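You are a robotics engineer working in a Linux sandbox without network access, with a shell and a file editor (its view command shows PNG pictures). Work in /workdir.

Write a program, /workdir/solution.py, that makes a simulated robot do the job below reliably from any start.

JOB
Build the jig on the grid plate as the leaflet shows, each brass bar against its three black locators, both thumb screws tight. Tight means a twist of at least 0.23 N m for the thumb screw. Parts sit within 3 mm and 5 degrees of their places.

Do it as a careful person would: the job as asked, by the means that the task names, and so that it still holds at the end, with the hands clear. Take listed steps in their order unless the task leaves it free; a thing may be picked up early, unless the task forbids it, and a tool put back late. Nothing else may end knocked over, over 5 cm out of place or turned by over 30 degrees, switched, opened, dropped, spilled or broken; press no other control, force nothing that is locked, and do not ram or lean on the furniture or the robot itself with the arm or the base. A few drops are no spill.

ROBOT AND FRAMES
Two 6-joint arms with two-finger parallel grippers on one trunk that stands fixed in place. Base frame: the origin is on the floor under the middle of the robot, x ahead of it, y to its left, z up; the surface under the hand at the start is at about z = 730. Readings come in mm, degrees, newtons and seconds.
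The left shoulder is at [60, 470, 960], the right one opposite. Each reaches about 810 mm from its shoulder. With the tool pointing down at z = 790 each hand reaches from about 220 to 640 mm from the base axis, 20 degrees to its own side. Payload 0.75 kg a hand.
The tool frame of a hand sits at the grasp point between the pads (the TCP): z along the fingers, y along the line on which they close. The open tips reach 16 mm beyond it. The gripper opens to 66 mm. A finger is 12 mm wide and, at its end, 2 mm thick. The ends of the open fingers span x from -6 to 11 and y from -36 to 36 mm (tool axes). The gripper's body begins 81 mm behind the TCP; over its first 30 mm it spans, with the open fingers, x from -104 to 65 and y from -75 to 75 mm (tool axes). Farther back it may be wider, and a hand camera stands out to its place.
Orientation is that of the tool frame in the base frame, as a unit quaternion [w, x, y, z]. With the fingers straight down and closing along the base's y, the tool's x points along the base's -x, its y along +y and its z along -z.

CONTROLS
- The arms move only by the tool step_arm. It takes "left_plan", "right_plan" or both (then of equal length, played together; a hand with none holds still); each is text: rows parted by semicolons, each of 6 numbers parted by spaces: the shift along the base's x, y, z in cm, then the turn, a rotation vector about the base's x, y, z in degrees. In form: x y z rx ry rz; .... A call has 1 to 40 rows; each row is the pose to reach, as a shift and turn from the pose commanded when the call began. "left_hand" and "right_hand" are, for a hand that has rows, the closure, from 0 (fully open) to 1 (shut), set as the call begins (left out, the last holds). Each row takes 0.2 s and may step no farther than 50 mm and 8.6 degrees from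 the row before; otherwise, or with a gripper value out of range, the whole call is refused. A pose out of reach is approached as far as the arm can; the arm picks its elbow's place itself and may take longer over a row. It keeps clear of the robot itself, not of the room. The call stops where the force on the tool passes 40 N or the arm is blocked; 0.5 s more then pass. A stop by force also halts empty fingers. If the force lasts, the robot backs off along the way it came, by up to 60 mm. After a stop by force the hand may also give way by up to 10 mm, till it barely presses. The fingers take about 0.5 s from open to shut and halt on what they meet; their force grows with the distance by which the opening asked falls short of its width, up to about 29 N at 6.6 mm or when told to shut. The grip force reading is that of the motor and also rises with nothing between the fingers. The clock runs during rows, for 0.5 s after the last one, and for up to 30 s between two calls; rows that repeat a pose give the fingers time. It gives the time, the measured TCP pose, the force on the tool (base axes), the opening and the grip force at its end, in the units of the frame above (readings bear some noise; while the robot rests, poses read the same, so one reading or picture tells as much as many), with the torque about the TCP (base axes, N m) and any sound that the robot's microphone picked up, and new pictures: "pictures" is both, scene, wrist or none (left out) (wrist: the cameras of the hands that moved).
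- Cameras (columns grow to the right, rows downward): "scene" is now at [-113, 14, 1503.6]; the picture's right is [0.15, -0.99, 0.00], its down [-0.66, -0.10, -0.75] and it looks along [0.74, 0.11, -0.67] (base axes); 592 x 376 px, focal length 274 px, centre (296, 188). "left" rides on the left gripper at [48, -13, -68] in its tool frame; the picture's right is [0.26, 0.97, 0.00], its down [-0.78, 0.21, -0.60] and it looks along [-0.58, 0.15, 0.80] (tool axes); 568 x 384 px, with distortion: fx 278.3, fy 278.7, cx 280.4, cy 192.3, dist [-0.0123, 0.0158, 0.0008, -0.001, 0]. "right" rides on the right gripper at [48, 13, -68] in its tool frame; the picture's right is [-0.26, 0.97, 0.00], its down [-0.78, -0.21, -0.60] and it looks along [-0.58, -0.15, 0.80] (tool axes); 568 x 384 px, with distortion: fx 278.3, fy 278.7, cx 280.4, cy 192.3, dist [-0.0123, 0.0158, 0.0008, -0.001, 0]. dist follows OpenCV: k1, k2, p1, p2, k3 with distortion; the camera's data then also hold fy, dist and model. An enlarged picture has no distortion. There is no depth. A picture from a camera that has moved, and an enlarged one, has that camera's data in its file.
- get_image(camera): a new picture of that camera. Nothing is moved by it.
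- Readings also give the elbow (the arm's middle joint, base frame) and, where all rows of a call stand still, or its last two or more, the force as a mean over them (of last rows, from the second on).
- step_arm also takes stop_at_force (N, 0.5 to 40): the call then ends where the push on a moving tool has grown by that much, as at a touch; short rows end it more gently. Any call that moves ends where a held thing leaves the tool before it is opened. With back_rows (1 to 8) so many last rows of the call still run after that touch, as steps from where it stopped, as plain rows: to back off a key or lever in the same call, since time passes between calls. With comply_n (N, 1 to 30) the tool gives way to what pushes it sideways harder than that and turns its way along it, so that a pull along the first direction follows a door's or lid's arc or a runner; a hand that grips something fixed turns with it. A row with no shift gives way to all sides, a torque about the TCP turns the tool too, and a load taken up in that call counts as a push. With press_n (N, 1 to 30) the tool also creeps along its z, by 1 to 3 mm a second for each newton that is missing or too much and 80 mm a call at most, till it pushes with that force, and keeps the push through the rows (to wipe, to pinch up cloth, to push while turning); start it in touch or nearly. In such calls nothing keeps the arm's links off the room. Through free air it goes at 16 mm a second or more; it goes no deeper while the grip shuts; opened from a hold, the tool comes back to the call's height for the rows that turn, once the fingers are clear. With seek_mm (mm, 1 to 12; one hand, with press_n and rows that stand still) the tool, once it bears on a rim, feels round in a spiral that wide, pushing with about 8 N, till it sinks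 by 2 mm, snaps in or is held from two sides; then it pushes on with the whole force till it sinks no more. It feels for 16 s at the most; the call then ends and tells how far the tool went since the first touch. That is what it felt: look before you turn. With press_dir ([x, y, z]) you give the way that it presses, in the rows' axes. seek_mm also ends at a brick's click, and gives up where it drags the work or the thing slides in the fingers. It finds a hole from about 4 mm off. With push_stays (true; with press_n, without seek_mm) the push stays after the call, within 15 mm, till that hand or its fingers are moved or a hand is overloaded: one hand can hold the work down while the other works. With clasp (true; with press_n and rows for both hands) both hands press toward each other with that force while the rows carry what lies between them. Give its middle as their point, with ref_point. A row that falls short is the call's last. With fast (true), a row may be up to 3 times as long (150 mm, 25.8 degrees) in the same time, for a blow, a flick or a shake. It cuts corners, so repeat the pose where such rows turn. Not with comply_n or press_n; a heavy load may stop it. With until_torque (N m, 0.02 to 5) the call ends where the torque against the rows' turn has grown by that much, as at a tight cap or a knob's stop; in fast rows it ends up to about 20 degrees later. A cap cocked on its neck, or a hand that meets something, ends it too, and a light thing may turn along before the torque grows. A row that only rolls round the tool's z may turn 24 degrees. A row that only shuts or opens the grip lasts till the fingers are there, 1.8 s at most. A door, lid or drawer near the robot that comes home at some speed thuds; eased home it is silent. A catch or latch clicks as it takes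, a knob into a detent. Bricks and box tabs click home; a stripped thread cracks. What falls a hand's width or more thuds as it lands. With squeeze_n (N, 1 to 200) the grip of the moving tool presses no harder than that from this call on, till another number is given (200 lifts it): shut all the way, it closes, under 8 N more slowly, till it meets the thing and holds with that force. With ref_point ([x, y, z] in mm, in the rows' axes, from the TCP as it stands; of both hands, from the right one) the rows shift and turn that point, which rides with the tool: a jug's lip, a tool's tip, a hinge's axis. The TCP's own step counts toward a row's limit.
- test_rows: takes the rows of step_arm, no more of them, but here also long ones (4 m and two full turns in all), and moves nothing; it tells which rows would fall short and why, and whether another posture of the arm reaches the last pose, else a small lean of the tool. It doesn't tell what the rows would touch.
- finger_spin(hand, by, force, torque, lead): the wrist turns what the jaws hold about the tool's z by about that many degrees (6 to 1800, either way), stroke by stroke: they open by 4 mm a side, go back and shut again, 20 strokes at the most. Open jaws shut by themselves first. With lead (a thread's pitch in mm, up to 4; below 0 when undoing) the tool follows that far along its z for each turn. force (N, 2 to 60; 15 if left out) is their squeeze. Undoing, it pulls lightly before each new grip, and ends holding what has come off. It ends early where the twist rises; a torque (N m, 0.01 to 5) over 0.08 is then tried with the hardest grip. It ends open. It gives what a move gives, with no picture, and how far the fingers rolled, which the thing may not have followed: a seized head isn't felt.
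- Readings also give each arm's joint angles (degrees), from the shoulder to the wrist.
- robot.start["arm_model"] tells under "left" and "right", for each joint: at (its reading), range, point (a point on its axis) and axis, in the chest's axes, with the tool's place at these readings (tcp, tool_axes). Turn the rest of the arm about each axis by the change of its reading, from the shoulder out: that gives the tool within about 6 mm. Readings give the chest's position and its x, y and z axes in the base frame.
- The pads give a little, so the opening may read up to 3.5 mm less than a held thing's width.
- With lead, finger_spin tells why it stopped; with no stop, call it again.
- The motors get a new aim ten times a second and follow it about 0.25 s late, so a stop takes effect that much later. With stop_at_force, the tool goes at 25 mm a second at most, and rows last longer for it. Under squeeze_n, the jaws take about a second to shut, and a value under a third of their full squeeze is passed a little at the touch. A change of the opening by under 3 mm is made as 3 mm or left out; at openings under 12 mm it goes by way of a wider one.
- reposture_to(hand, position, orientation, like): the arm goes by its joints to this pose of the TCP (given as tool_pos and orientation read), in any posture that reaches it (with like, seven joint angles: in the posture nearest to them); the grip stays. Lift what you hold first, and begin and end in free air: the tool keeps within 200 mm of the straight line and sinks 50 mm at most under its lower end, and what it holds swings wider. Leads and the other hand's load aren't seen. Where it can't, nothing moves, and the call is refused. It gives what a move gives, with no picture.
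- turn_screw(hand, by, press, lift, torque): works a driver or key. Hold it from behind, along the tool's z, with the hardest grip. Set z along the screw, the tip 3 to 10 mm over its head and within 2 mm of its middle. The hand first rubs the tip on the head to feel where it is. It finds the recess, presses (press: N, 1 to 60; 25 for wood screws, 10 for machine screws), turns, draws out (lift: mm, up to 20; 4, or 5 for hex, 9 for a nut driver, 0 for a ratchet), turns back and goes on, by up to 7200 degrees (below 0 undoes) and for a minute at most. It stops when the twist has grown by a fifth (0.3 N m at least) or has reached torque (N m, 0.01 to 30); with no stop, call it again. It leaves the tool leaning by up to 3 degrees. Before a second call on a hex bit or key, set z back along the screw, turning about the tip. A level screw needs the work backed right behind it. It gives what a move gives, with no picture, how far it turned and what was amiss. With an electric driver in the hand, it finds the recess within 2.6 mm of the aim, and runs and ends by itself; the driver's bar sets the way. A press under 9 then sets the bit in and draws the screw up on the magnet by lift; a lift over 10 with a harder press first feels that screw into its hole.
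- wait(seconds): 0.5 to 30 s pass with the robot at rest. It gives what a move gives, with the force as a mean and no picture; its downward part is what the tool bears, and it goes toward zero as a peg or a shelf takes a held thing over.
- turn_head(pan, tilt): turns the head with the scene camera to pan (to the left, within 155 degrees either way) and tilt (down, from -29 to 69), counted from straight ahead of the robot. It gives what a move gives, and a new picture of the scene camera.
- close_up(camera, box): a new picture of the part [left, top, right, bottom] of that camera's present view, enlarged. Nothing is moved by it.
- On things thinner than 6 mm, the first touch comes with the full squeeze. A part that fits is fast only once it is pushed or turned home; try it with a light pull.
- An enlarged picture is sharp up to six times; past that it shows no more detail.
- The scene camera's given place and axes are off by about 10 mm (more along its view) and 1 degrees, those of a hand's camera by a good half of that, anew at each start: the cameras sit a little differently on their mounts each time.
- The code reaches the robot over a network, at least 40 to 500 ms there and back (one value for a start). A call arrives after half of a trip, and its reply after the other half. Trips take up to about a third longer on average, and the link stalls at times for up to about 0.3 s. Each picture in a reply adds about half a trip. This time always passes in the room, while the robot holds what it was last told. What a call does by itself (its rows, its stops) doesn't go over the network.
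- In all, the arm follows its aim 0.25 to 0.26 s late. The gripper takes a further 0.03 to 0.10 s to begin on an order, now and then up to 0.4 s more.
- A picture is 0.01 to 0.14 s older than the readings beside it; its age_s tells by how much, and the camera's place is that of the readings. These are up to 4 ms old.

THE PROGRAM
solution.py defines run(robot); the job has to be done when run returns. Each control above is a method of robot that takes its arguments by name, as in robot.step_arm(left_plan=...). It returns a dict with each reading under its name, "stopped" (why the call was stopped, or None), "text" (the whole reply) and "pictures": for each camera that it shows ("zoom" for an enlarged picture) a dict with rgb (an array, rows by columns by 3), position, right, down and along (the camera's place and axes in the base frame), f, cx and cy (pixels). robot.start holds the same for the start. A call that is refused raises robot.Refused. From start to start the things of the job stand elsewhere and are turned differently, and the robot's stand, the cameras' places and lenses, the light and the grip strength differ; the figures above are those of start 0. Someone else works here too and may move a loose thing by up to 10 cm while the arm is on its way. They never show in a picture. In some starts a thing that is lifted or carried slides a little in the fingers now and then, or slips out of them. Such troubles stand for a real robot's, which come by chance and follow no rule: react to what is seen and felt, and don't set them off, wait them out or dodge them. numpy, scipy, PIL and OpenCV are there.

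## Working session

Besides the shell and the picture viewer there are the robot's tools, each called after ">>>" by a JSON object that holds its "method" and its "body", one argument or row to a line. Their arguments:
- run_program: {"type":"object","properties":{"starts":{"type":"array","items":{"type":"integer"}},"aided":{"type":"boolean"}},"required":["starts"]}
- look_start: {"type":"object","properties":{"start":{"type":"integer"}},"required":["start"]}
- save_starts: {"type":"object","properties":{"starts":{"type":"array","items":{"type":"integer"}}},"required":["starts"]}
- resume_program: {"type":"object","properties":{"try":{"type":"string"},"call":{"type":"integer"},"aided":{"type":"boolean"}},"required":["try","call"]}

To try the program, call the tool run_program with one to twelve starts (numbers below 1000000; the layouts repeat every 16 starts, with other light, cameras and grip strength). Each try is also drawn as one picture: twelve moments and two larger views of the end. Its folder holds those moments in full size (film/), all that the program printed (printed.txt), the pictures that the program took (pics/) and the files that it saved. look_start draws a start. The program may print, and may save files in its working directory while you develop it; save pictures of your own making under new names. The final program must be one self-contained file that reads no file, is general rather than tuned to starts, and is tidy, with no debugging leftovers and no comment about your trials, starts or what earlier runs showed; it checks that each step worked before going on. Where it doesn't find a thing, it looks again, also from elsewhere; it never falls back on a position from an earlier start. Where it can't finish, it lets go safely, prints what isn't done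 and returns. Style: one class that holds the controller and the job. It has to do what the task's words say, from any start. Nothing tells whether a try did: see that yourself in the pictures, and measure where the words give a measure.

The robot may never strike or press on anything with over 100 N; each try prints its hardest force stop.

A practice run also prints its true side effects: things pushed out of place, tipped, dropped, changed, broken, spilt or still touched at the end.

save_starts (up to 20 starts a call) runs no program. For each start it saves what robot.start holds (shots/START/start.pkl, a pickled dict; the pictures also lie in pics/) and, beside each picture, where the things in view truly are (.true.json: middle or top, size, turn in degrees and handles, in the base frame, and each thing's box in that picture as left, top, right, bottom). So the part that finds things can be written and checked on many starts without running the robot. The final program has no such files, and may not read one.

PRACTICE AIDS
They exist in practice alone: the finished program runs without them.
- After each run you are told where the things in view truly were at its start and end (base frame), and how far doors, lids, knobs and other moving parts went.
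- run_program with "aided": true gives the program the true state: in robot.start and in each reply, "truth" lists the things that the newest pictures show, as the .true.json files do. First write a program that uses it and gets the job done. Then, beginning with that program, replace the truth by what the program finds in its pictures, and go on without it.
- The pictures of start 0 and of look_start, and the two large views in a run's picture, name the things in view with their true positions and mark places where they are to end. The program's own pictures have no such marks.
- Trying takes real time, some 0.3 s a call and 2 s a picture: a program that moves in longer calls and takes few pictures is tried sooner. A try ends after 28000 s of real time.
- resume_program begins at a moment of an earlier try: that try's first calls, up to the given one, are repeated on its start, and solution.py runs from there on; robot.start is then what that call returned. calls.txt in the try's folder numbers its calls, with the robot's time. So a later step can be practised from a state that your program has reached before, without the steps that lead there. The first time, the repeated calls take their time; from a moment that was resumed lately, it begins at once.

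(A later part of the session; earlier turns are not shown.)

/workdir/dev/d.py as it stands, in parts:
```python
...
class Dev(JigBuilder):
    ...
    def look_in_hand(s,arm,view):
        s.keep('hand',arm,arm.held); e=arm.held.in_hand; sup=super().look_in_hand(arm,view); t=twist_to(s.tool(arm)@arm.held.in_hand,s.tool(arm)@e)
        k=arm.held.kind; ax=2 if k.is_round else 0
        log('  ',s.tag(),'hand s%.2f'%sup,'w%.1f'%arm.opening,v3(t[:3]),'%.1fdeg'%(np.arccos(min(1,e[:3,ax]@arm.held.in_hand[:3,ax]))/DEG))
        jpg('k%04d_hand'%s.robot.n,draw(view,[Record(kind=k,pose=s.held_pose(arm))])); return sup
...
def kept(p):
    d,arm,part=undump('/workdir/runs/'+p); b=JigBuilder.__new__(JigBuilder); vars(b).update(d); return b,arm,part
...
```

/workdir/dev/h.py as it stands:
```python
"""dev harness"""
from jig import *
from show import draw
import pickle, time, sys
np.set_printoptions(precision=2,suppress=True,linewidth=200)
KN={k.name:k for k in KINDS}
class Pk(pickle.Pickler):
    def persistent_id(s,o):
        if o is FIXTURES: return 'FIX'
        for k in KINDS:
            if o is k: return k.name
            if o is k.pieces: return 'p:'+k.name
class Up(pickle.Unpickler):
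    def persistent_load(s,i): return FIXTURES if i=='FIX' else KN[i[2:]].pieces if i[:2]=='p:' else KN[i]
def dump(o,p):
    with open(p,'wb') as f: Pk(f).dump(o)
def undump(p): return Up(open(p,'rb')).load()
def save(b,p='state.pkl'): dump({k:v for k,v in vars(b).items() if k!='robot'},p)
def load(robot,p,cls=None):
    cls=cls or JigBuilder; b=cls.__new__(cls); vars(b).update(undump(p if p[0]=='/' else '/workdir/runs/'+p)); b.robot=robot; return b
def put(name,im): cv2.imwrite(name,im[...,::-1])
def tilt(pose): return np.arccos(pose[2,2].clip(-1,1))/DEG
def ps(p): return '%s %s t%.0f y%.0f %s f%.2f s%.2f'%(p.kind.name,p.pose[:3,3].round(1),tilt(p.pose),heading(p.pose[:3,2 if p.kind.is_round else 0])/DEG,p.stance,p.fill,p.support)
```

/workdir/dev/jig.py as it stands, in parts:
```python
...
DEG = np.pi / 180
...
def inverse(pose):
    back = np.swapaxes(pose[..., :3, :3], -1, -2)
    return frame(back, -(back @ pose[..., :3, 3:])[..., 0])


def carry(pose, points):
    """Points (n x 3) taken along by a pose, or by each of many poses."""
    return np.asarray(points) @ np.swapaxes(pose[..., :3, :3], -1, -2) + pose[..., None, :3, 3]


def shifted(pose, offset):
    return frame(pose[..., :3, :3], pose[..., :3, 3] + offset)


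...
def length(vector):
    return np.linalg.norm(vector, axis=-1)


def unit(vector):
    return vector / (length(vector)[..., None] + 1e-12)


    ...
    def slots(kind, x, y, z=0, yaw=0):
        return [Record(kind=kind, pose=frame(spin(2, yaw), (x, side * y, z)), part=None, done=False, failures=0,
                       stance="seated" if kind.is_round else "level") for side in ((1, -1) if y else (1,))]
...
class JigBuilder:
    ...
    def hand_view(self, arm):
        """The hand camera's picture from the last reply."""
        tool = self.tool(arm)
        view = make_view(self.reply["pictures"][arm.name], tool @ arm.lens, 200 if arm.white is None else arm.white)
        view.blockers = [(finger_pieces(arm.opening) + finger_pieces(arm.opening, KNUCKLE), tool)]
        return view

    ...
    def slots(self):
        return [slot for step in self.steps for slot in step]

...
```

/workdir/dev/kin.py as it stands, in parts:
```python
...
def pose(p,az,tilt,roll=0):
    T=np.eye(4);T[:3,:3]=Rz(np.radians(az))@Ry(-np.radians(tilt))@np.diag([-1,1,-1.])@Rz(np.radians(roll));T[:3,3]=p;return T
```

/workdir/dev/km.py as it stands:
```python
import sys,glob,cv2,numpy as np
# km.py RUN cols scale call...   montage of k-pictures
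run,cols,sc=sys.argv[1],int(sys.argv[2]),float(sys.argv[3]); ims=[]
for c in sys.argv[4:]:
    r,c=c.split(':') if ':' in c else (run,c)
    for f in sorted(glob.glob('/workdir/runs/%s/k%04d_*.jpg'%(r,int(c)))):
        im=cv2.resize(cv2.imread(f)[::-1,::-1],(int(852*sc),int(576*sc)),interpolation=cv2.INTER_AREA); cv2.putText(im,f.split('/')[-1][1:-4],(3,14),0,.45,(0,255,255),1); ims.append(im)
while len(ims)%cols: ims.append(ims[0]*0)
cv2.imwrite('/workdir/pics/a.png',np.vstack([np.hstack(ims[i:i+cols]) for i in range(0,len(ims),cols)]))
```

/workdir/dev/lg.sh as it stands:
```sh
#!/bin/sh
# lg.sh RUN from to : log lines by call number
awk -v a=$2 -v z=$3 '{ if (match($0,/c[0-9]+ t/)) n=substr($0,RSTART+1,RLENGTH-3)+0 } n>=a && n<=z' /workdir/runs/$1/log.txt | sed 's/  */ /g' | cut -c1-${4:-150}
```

```bash
cd /workdir; sh dev/lg.sh 027_start9 226 334 | cut -c1-110; cat > /tmp/t36.py <<'E'
import sys; sys.path.insert(0,'/workdir/dev')
from d import *
for c in (288,334):
    b,arm,part=kept('027_start9/k%04d_look.pkl'%c); print(arm.name,(arm.q/DEG).round()); print((np.array([s[0] for s in arm.sightings])/DEG).round())
E
python3 /tmp/t36.py; python3 dev/km.py 027_start9 3 0.55 $(ls runs/027_start9/k02[3-8]*_hand.jpg | sed 's/.*k0\([0-9]*\)_.*/\1/' | sed -n '2p;3p;6p') 288 325 334
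```

```text
 c226 t529 look locator [-29.2 -29.3 -0.8] t0 y-142 seated f0.90 s0.72 d (0.2 0.2 -1.0) 0.5s
c233 t534 survey 5.1s 20
c233 t534 FILL red pin (60.0 0.0 0.0)
 plan right c0.1 tilt45 az66 op36 direct 1.1s
 c234 t546 look red pin [-108.4 -191.8 -20.3] t0 y74 level f0.58 s0.56 d (-0.3 0.4 -0.3) 0.5s
 plan right c0.7 tilt45 az66 op36 direct 1.2s
 c239 t558 hand s0.64 w17.0 (1.2 2.3 -1.4) 0.9deg
 c240 t563 hand s0.72 w17.0 (-0.6 -0.3 0.2) 0.4deg
 c245 t572 hand s0.40 w17.0 (0.7 0.7 0.7) 0.3deg
 c255 t588 hand s0.40 w17.0 (0.1 0.1 0.4) 0.5deg
 c266 t606 hand s0.39 w17.0 (0.2 0.2 0.1) 0.4deg
 c278 t625 hand s0.48 w17.0 (0.1 0.1 -1.2) 0.6deg
 c284 t635 entered after 44
 c288 t643 look red pin [62.3 3.4 0.4] t2 y-131 seated f0.74 s0.78 d (0.1 0.9 0.1) 0.5s
c288 t643 FAILED the red pin does not sit in its place
c297 t651 survey 4.9s 20
c297 t651 FILL datum ball (-60.0 0.0 0.0)
 plan left c0.9 tilt35 az-77 op38 direct 1.5s
 c298 t664 look datum ball [-111.2 403. -19.8] t0 y-71 level f0.38 s0.60 d (0.8 -1.2 0.2) 0.5s
 plan left c1.4 tilt35 az-80 op38 direct 1.6s
 c306 t680 hand s0.55 w18.9 (2.3 1.3 0.9) 1.4deg
 c307 t685 hand s0.55 w18.5 (-0.2 0.1 -0.6) 1.5deg
 c313 t695 entered after 6
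 c317 t702 look datum ball [-59.8 0.2 -0.1] t0 y67 seated f0.43 s0.69 d (-0.2 0.1 -1.0) 0.6s
c317 t702 FILL heel post (0.0 120.0 0.0)
 plan left c4.0 tilt30 az-4 op38 direct 0.9s
 c318 t707 look heel post [-139.4 283.2 -22.2] t90 y-179 askew f0.84 s0.85 d (1.0 0.1 -0.2) 0.5s
 plan left c4.3 tilt35 az1 op38 direct 0.8s
 c324 t720 hand s0.86 w18.9 (0.2 -0.9 0.9) 0.2deg
 c325 t726 hand s0.71 w18.9 (0.1 -0.1 0.3) 0.5deg
 c328 t731 entered after 3
 c334 t742 look heel post [ 2.2 119.5 1.2] t0 y3 seated f0.44 s0.55 d (-0.5 -0.1 -0.2) 0.5s
c334 t742 FILL heel post (0.0 -120.0 0.0)
 plan right c0.0 tilt5 az43 op38 direct 1.7s
right [ 36.  44.  79.  41.  11. -37.]
[[ 43.  19.  87.   1.  52.  -1.]
 [ 46.  30.  78.  -7.  55.  47.]
 [ 26.  32.  81.  39.  53. -69.]
 [ 36.  37.  62.   3.  76.  62.]
 [ 23.  20.  82.   8.  71.  -7.]
 [ 14.  35.  69.  33.  77. -97.]
 [ 36.  29. 105.  87.  14. -92.]
 [ 49.  34.  96. -46.  19.  76.]
 [ 39.  33.  93.  12.  21.  -5.]
 [ 44.  47.  69. -28.  42.  70.]
 [ 30.  41.  81.  51.  44. -85.]
 [ 36.  50.  58.   3.  45.  12.]
 [ 35.  51.  64.   4.  35.  11.]
 [ 41.  44.  72.  -6.  27.  24.]
 [ 40.  43.  70.  17.  46. -21.]]
left [ 54.  41.  92. -84.  42. -67.]
[[ 48.  29.  71.   0.  58.  -1.]
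 [ 52.  38.  66. -18.  62.  39.]
 [ 33.  39.  69.  25.  59. -70.]
 [ 31.  28.  72.  -4.  77. -10.]
 [ 23.  45.  52.  21.  86. -97.]
 [ 41.  36.  93.  58.  19. -79.]
 [ 54.  40.  86. -47.  23.  57.]
 [ 45.  40.  82.   1.  29. -11.]
 [ 43.  49.  67.  -5.  30.  -2.]
 [ 38.  45.  73.  34.  41. -68.]
 [ 43.  53.  61. -20.  29.  20.]
 [ 47.  51.  62. -25.  29.  28.]
 [ 59.  50.  64. -37.  43.  55.]]
```

View /workdir/pics/a.png

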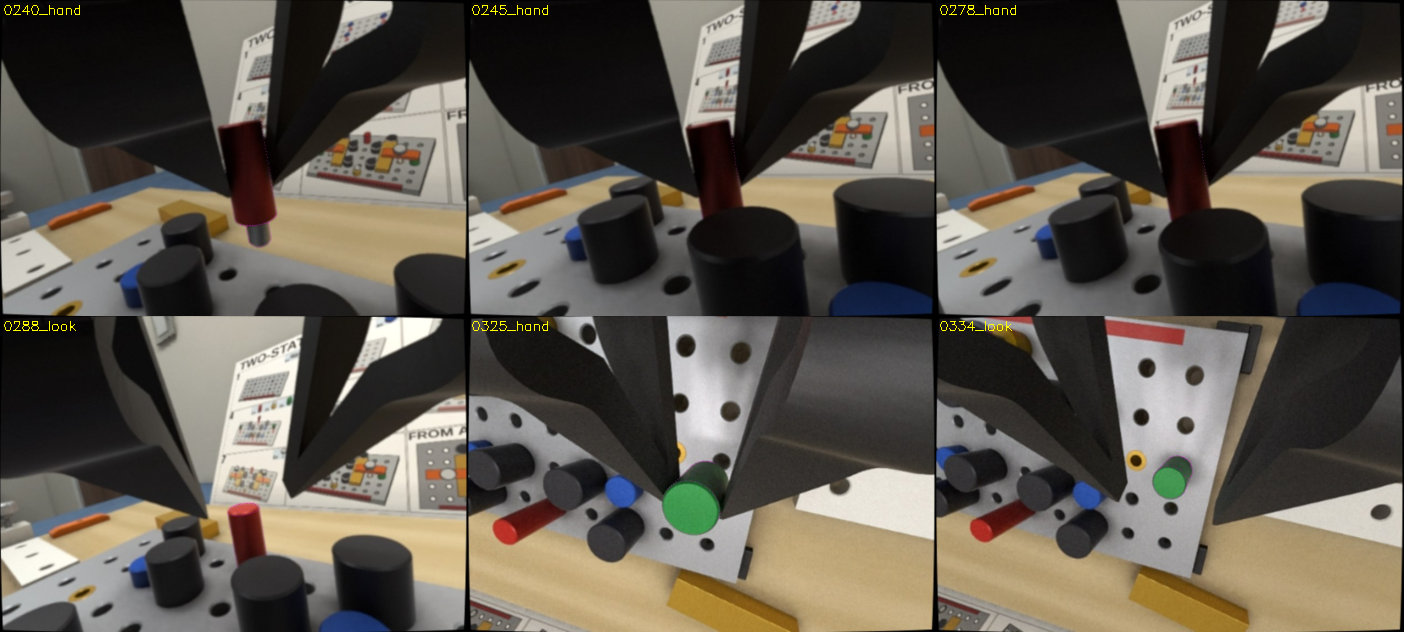

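```bash
cd /workdir; cat > dev/t37.py <<'E'
from d import *
import glob
def cases(runs):
  for run in runs:
    seq=[]
    for f in sorted(glob.glob('/workdir/runs/%s/k*_[lh][oa]*.pkl'%run),key=lambda f:(f[-13:-9],f[-8]=='l')):
        b,arm,part=kept(f[14:])
        if 'hand' in f: seq.append((b,arm)); continue
        sl=[s for s in b.slots() if s.kind is part.kind and length(s.pose[:3,3]-part.pose[:3,3])<8]
        if sl and part.kind.is_round and seq and hasattr(part,'in_hand'): yield run[4:]+' '+f[-13:-9],seq,part.pose@inverse(part.in_hand),sl[0],part
        seq=[]
if __name__=='__main__':
  E=[]
  for name,seq,tool,slot,part in cases(sys.argv[2:]):
    b,arm=seq[0]; h0=arm.held.in_hand.copy(); m=carry(h0,[part.kind.middle])[0]; h=shifted(h0,-m[1]*Y); out=[h]; sups=[]
    h=h0
    for b,arm in seq[:2]:
        arm.held.in_hand=h; sups.append(b.look_in_hand(arm,b.hand_view(arm))); h=arm.held.in_hand
    out+=[h,part.in_hand]
    cam=tool@arm.lens; ray=unit(slot.pose[:3,3]+part.kind.middle-cam[:3,3]); u=unit(ray*[1,1,0]); w=np.cross(Z,u)
    e=[[(carry(tool@x,[[0,0,-6]])[0]-slot.pose[:3,3]+6*Z)@a for a in(u,w,Z)] for x in out]; E.append(e)
    if sys.argv[1]=='v' or sys.argv[1]=='b' and length(np.array(e[1][:2]))>1.8: print(name,part.kind.name[:4],'ray%.0f'%(np.arcsin(-ray[2])/DEG),*map(v3,e),np.round(sups,2))
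  E=np.array(E); print(len(E),'mean',*map(v3,E.mean(0)),'\n med',*map(v3,np.median(E,0)),'\n rms',*[x.round(2) for x in np.sqrt((E**2).mean(0))],'\n mad',*[x.round(2) for x in np.median(abs(E),0)])
E
cd dev; OMP_NUM_THREADS=1 python3 t37.py b 026_start0 026_start3 026_start5 027_start1 027_start4 027_start9 027_start15
```

```text
start1 0192 loca ray9 (-0.8 -0.7 0.1) (1.8 -0.4 -0.1) (0.6 -0.6 0.4) [0.66 0.69]
start9 0190 loca ray26 (2.9 -0.5 1.8) (2.1 0.3 0.6) (2.1 0.3 0.6) [0.71 0.61]
start9 0288 red  ray13 (-0.1 -0.2 1.3) (1.8 0.4 0.2) (3.5 0.7 0.3) [0.64 0.72]
start9 0334 heel ray66 (3.4 0.8 1.3) (2.7 0.7 1.4) (2.7 0.7 1.4) [0.86 0.71]
start15 0191 loca ray10 (-2.2 -1.1 1.6) (2.0 0.9 1.1) (-0.8 0.0 0.9) [0.65 0.61]
start15 0246 loca ray9 (0.3 -2.1 0.0) (1.7 -1.7 0.4) (1.6 -1.6 0.4) [0.72 0.75]
start15 0370 heel ray16 (-0.9 -0.7 3.3) (4.6 0.3 0.1) (4.6 0.3 0.1) [0.61 0.63]
98 mean (0.4 -0.0 0.8) (0.6 0.0 0.2) (0.6 0.0 0.2) 
 med (0.4 0.1 0.5) (0.5 0.1 0.2) (0.5 0.0 0.2) 
 rms [1.66 0.7  1.53] [0.92 0.37 0.48] [0.94 0.37 0.45] 
 mad [0.62 0.32 0.8 ] [0.51 0.22 0.26] [0.51 0.22 0.26]
```

```bash
cd /workdir; ls; wc -l src/*; cat dev/build.sh; cat solution.py; cat src/a_*.py src/b_*.py
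```

```text
dev
pics
runs
shots
solution.py
src
start0
  154 src/a_geometry.py
  168 src/b_shapes.py
  240 src/c_vision.py
  209 src/d_finder.py
   56 src/e_grips.py
   15 src/f_job.py
  267 src/m_control.py
  125 src/n_plan.py
  277 src/o_actions.py
  156 src/q_main.py
 1667 total
#!/bin/sh
cat /workdir/src/[a-z]_*.py > /workdir/dev/jig.py
import sys; sys.path.insert(0,'/workdir/dev')
from d import *
def run(robot): full(robot)
"""Builds the two-station jig on the grid plate.

Lengths are in mm, angles in radians. The world frame is the plate's: origin in the middle of its
top, x away from the red stripe, y to the left. Poses are 4 x 4 matrices.
"""
from functools import cache
from operator import itemgetter
from types import SimpleNamespace as Record

import cv2
import numpy as np
from scipy.ndimage import gaussian_filter1d
from scipy.optimize import least_squares
from scipy.sparse.csgraph import dijkstra
from scipy.spatial import ConvexHull, cKDTree
from scipy.spatial.transform import Rotation

DEG = np.pi / 180
X, Y, Z = np.eye(3)


# ---------------------------------------------------------------- poses

def spin(axis, angle):
    """Rotation matrices about a coordinate axis (0, 1 or 2)."""
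    matrix = np.zeros(np.shape(angle) + (3, 3))
    i, j = (axis + 1) % 3, (axis + 2) % 3
    matrix[..., axis, axis] = 1
    matrix[..., i, i] = matrix[..., j, j] = np.cos(angle)
    matrix[..., j, i] = np.sin(angle)
    matrix[..., i, j] = -np.sin(angle)
    return matrix


def frame(rotation=np.eye(3), origin=(0, 0, 0)):
    pose = np.zeros(np.broadcast_shapes(np.shape(rotation)[:-2], np.shape(origin)[:-1]) + (4, 4))
    pose[..., :3, :3], pose[..., :3, 3], pose[..., 3, 3] = rotation, origin, 1
    return pose


def inverse(pose):
    back = np.swapaxes(pose[..., :3, :3], -1, -2)
    return frame(back, -(back @ pose[..., :3, 3:])[..., 0])


def carry(pose, points):
    """Points (n x 3) taken along by a pose, or by each of many poses."""
    return np.asarray(points) @ np.swapaxes(pose[..., :3, :3], -1, -2) + pose[..., None, :3, 3]


def shifted(pose, offset):
    return frame(pose[..., :3, :3], pose[..., :3, 3] + offset)


def nudged(pose, twist):
    """The pose shifted by twist[:3] and turned about its own origin by twist[3:]."""
    return frame(Rotation.from_rotvec(twist[3:]).as_matrix() @ pose[:3, :3], pose[:3, 3] + twist[:3])


def twist_to(goal, pose):
    turn = Rotation.from_matrix(goal[:3, :3] @ pose[:3, :3].T).as_rotvec()
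    return np.r_[goal[:3, 3] - pose[:3, 3], turn]


def length(vector):
    return np.linalg.norm(vector, axis=-1)


def unit(vector):
    return vector / (length(vector)[..., None] + 1e-12)


def heading(vector):
    return np.arctan2(vector[..., 1], vector[..., 0])


def wrap(angle, period=2 * np.pi):
    return (angle + period / 2) % period - period / 2


def ramp(value, low, high):
    return np.clip((value - low) / (high - low), 0, 1)


def pointing(position, azimuth, tilt):
    """Tool pose with level jaws, the fingers leaning by tilt from straight down toward azimuth."""
    return frame(spin(2, azimuth) @ spin(1, np.pi - tilt), position)


def mesh(*ranges):
    return [axis.ravel() for axis in np.meshgrid(*ranges, indexing="ij")]


# ---------------------------------------------------------------- the arms

UPPER_ARM, FOREARM, HAND = np.array([59.55, 0, 300]), 300.0, 199.7
ELBOW_STRAIGHT = np.arctan2(UPPER_ARM[0], UPPER_ARM[2])
JOINT_LOW = np.array([-120, -98, 21, -174, 6, -174]) * DEG
JOINT_HIGH = np.array([120, 72, 150, 174, 122, 174]) * DEG
READ_JOINTS = [0, 1, 3, 4, 5, 6]


def links(sign, q):
    """Turn of the shoulder, upper arm, forearm, rolled forearm and hand."""
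    q = np.moveaxis(q, -1, 0)
    waist = spin(2, sign * q[0])
    forearm = waist @ spin(1, q[1] + q[2] - np.pi / 2)
    rolled = forearm @ spin(0, sign * q[3])
    hand = rolled @ spin(1, q[4]) @ spin(0, sign * q[5]) @ spin(1, np.pi / 2)
    return waist, waist @ spin(1, q[1]), forearm, rolled, hand


def forward(sign, q):
    """Tool pose relative to the shoulder; sign is -1 for the left arm and 1 for the right."""
    _, upper, forearm, _, hand = links(sign, q)
    return frame(hand, upper @ UPPER_ARM + forearm[..., 0] * FOREARM + hand[..., 2] * HAND)


def jacobian(sign, q):
    waist, upper, forearm, rolled, hand = links(sign, q)
    axes = np.array([sign * Z, waist[:, 1], waist[:, 1], sign * forearm[:, 0], rolled[:, 1], sign * hand[:, 2]])
    from_wrist = hand[:, 2] * HAND
    from_elbow = from_wrist + forearm[:, 0] * FOREARM
    levers = [from_elbow + upper @ UPPER_ARM] * 2 + [from_elbow] + [from_wrist] * 3
    return np.vstack([np.cross(axes, levers).T, axes.T])


def backward(sign, pose):
    """Joint angles for tool poses relative to the shoulder, with the elbow up and the wrist pitch positive."""
    wrist = pose[..., :3, 3] - HAND * pose[..., :3, 2]
    upper = length(UPPER_ARM)
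    bend = np.arccos(np.clip((length(wrist) ** 2 - upper ** 2 - FOREARM ** 2) / (2 * upper * FOREARM), -1, 1))
    slope = np.arctan2(length(wrist[..., :2]), wrist[..., 2])
    lift = slope - np.arctan2(FOREARM * np.sin(bend), upper + FOREARM * np.cos(bend)) - ELBOW_STRAIGHT
    elbow = bend + ELBOW_STRAIGHT
    rest = (spin(1, np.pi / 2 - lift - elbow) @ spin(2, -heading(wrist)) @ pose[..., :3, :3]
            @ spin(1, -np.pi / 2))
    roll = np.arctan2(rest[..., 1, 0], -rest[..., 2, 0])
    pitch = np.arccos(np.clip(rest[..., 0, 0], -1, 1))
    turn = np.arctan2(rest[..., 0, 1], rest[..., 0, 2])
    return np.stack([sign * heading(wrist), lift, elbow, sign * roll, pitch, sign * turn], -1)


def sag_and_friction(sign, q):
    """How far each joint's aim must lead it: against gravity, and against friction on top of that."""
    _, upper, forearm, _, hand = links(sign, q)
    out = spin(2, sign * q[0])[:, 0] / 1000
    levers = np.array([upper @ UPPER_ARM, forearm[:, 0] * FOREARM, hand[:, 2] * HAND]) @ out
    on_shoulder, on_elbow = levers @ [1, 0.55, 0.15], levers @ [0, 1, 0.3]
    on_wrist = jacobian(sign, q)[2, 3:5] / 1000
    sag = [0, -0.055 - 3.217 * on_shoulder, 0.087 - 2.16 * on_elbow, 4 * on_wrist[0], 1.6 * on_wrist[1], 0]
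    friction = [0.31, 0.155 + 1.6 * abs(on_shoulder), 0.43, 0.22, 0.08, 0.4]
    return np.array(sag) * DEG, np.array(friction) * DEG


# ---------------------------------------------------------------- shapes

def solid(points, colour, rough=None, skin=None):
    """A convex piece: its corners, bounding planes, points spread over its surface and a ball round it."""
    points = np.array(points, float)
    planes = np.unique(ConvexHull(points if rough is None else rough).equations.round(4) + 0.0, axis=0)
    middle = (points.min(0) + points.max(0)) / 2
    return Record(points=points, planes=planes, colour=colour, skin=skin, middle=middle,
                  radius=length(points - middle).max(), hides=True)


def rings(profile, count):
    angle = np.arange(count) * 2 * np.pi / count
    return np.vstack([np.c_[r * np.cos(angle), r * np.sin(angle), np.full(count, z)] for z, r in profile])


def spread(low, high, pitch):
    return np.linspace(low, high, 2 + int(abs(high - low) / pitch))


def cylinder(diameter, low, high, colour, foot=0.3, top=1.2):
    r = diameter / 2
    skin = np.vstack([rings([(z, r) for z in spread(low, high, 6)], 14), rings([(low, r / 2), (high, r / 2)], 5)])
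    return solid(rings([(low, r - foot), (low + foot, r), (high - top, r), (high, r - top)], 48), colour,
                 rings([(low, r), (high, r)], 18), skin)


def sphere(diameter, height, colour):
    def points(count):
        angle = np.linspace(0.15, np.pi - 0.15, count // 2)
        return rings(np.c_[height + np.cos(angle) * diameter / 2, np.sin(angle) * diameter / 2], count)
    return solid(points(32), colour, points(12), points(10))


def shell(x, y, z, pitch):
    """Points on the faces of a box."""
    points = np.transpose(mesh(*(spread(*span, pitch) for span in (x, y, z))))
    return points[((points == points.min(0)) | (points == points.max(0))).any(1)]


def box(x, y, z, colour, pitch=None):
    return solid(np.transpose(mesh(x, y, z)), colour, skin=pitch and shell(x, y, z, pitch))


def peg(diameter, height, colour, *extra):
    return [cylinder(diameter, 0, height, colour), cylinder(9.8, -PIN, 0.4, "steel", 1.0, 0.1), *extra]


def part_kind(name, count, pieces, width, is_round=True):
    """A kind of part. The jaws take its first piece, of that width; the ends of that piece are drawn too."""
    body, skin = pieces[0], np.vstack([piece.skin for piece in pieces])
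    low, high = body.skin[:, 2].min(), body.skin[:, 2].max()
    ends = [body.points[abs(body.points[:, 2] - end) < 1.6] for end in (low, high)]
    ends = [Record(points=end, colour=body.colour, hides=False) for end in ends]
    volumes = [ConvexHull(piece.points).volume for piece in pieces]
    return Record(name=name, count=count, pieces=pieces, drawn=pieces + ends, width=width, is_round=is_round,
                  skin=skin, low=low, high=high, foot=skin[:, 2].min(), middle=body.middle, colour=body.colour,
                  radius=length(skin - body.middle).max(), hover=max(40, 25 - skin[:, 2].min()),
                  balance=np.average([piece.middle for piece in pieces], 0, volumes))


PIN = 12.0
STRAP_CORNERS = [(x * end, y, z) for end in (-1, 1) for y in (-12, 12) for x, z in ((40, 0), (40, 7.5), (30, 12))]
BAR = part_kind("brass bar", 2, [box((-50, 50), (-16, 16), (0, 16), "brass", 7)], 32, False)
STRAP = part_kind("strap", 2, [solid(STRAP_CORNERS, "orange", skin=shell((-40, 40), (-12, 12), (0, 12), 7))],
                  24, False)
STRAP.drawn += [Record(points=rings([(z, 4.5)], 32), colour="hole", hides=False) for z in (0, 12)]
PAD = part_kind("pad", 4, peg(22, 12, "blue"), 22)
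POST = part_kind("heel post", 2, peg(20, 28, "green"), 20)
RED_PIN = part_kind("red pin", 1, peg(18, 40, "red"), 18)
BALL = part_kind("datum ball", 1, peg(20, 14, "brass", cylinder(7.5, 13.6, 22, "steel", 0.1, 0.1),
                                      sphere(16, 28, "steel")), 20)
LOCATOR = part_kind("locator", 6, peg(28, 26, "black"), 28)
SCREW = part_kind("thumb screw", 2, [cylinder(30.2, 6, 20, "steel", 0.7, 1.5), cylinder(7.5, -46, 0.4, "steel", 0.8, 0.1),
                                     cylinder(16, 0, 6.4, "steel", 0.3, 0.1)], 30)
KINDS = [BAR, STRAP, PAD, POST, RED_PIN, BALL, LOCATOR, SCREW]

TABLE_TOP, BOARD_TOP, RACK_TOP, BLOCK_TOP = -32.0, -20.0, -6.0, 11.0
FIXTURES = [box((-400, 420), (-700, 700), (-90, TABLE_TOP), "table"),
            box((-99, 221), (-400, 400), (-60, BOARD_TOP), "wood"),
            box((-85, 85), (-145, 145), (-60, 0), "grey"),
            box((228, 330), (-230, 230), (-60, 300), "leaflet")]
for _side in (-1, 1):
    FIXTURES += [box((-81, -41), (170 * _side, 390 * _side), (-60, RACK_TOP), "white"),
                 box((-19, 21), (170 * _side, 330 * _side), (-60, RACK_TOP), "white"),
                 box((-19, 21), (350 * _side, 390 * _side), (-60, BLOCK_TOP), "white"),
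                 box((-93, -66), (126 * _side, 153 * _side), (-60, -12), "black"),
                 box((66, 93), (126 * _side, 153 * _side), (-60, -12), "black")]
STRIPE = box((-87, -72), (-112, 112), (-16, 1), "red")
PLATE_HOLES = np.transpose(mesh(np.arange(-2, 3) * 30.0, np.arange(-4, 5) * 30.0, [0]))
RACK_HOLES = np.array([(x, y * side, RACK_TOP) for side in (-1, 1) for x, count in ((-61, 4), (1, 3))
                       for y in 190 + 60 * np.arange(count)])
BLOCK_HOLES = np.array([(1, 370 * side, BLOCK_TOP) for side in (-1, 1)])
HOLES = np.vstack([PLATE_HOLES, RACK_HOLES])
RINGED_HOLES = {"blue": np.transpose(mesh([-30, 30], [-60, 60], [0])), "brass": np.transpose(mesh([0], [-90, 90], [0]))}
BORES = HOLES - 0.6 * Z  # where the holes look dark, below their chamfers
ORIGIN = np.eye(4)

# Sections of a finger: z in the tool frame, its span along x, and along y from the jaw's place outward.
FINGER = [(16, (-1.7, 8.2), (0.1, 1.6)), (-12, (-11.6, 13.8), (2.9, 14.1)), (-30, (-18, 18), (4.7, 22)),
          (-81, (-32, 30), (4.7, 40))]
KNUCKLE = [(-27, (8, 24), (2, 30)), (-48, (8, 31), (2, 32))]


def finger_pieces(opening, sections=FINGER):
    return [solid([(x, side * (opening / 2 + y), z) for z, xs, ys in pair for x in xs for y in ys], "finger")
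            for pair in zip(sections, sections[1:]) for side in (-1, 1)]


HAND_BODY = np.vstack([shell((-22, 22), (-75, 75), (-105, -81), 16), shell((-32, 32), (-40, 40), (-200, -81), 24),
                       shell((-104, -40), (-24, 24), (-145, -101), 16),
                       carry(frame(spin(1, -36 * DEG), (54, 0, -77)), shell((-12, 12), (-28, 28), (-13, 11), 10))])


def finger_points(opening):
    """Points on the faces of both fingers."""
    points = []
    for sections, pitch in ((FINGER[:2], 5), (FINGER[1:], 12), (KNUCKLE, 12)):
        table = np.array([(z, *xs, *ys) for z, xs, ys in sections])[::-1]
        for z in spread(table[0, 0], table[-1, 0], pitch):
            x0, x1, y0, y1 = (np.interp(z, table[:, 0], column) for column in table.T[1:])
            points.append(np.transpose(mesh([x0, (x0 + x1) / 2, x1], [y0 + opening / 2, y1 + opening / 2], [z])))
    return np.vstack([np.vstack(points), np.vstack(points) * [1, -1, 1]])


def distance(points, bodies, far=30.0):
    """From each point to the nearest of the bodies (pieces and pose), at most far; below 0 inside."""
    flat = points.reshape(-1, 3)
    nearest, low, high = np.full(len(flat), far), flat.min(0) - far, flat.max(0) + far
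    for pieces, pose in bodies:
        for piece in pieces:
            corners = carry(pose, piece.points)
            first, last = corners.min(0), corners.max(0)
            if (first < high).all() and (last > low).all():
                near = np.flatnonzero(flat[:, 2] < last[2] + far)
                for axis in (0, 1):
                    near = near[abs(2 * flat[near, axis] - first[axis] - last[axis]) < last[axis] - first[axis] + 2 * far]
                planes = piece.planes @ inverse(pose)
                gaps = (planes[:, :3] @ flat[near].T + planes[:, 3:]).max(0)
                nearest[near] = np.minimum(nearest[near], gaps)
    return nearest.reshape(points.shape[:-1])


def cast(eye, ways, pieces, pose, grow=0.0):
    """How far rays from the eye go till they meet a piece, which one (-1 for none) and its normal there."""
    start, ways = (eye - pose[:3, 3]) @ pose[:3, :3], ways @ pose[:3, :3]
    depth, which, normals = np.full(len(ways), np.inf), np.full(len(ways), -1), np.zeros(ways.shape)
    for index, piece in enumerate(pieces):
        toward = piece.middle - start
        near = np.flatnonzero(toward @ toward - (ways @ toward) ** 2 < (piece.radius + 2 * grow + 0.1) ** 2)
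        rate = piece.planes[:, :3] @ ways[near].T + 1e-12
        reach = (grow - piece.planes[:, :3] @ start - piece.planes[:, 3])[:, None] / rate
        entries = np.where(rate < 0, reach, 0)
        enter, leave = entries.max(0), np.where(rate > 0, reach, np.inf).min(0)
        hit = (enter < leave) & (enter < depth[near])
        depth[near[hit]], which[near[hit]] = enter[hit], index
        normals[near[hit]] = piece.planes[entries[:, hit].argmax(0), :3]
    return depth, which, normals @ pose[:3, :3].T


def hidden(eye, points, bodies, grow=0.0):
    """Which points the bodies, grown by some millimetres, hide from the eye."""
    covered, ways, span = np.zeros(len(points), bool), unit(points - eye), length(points - eye)
    for pieces, pose in bodies:
        covered |= cast(eye, ways, pieces, pose, grow)[0] < span - 0.7 - 2 * grow
    return covered
```

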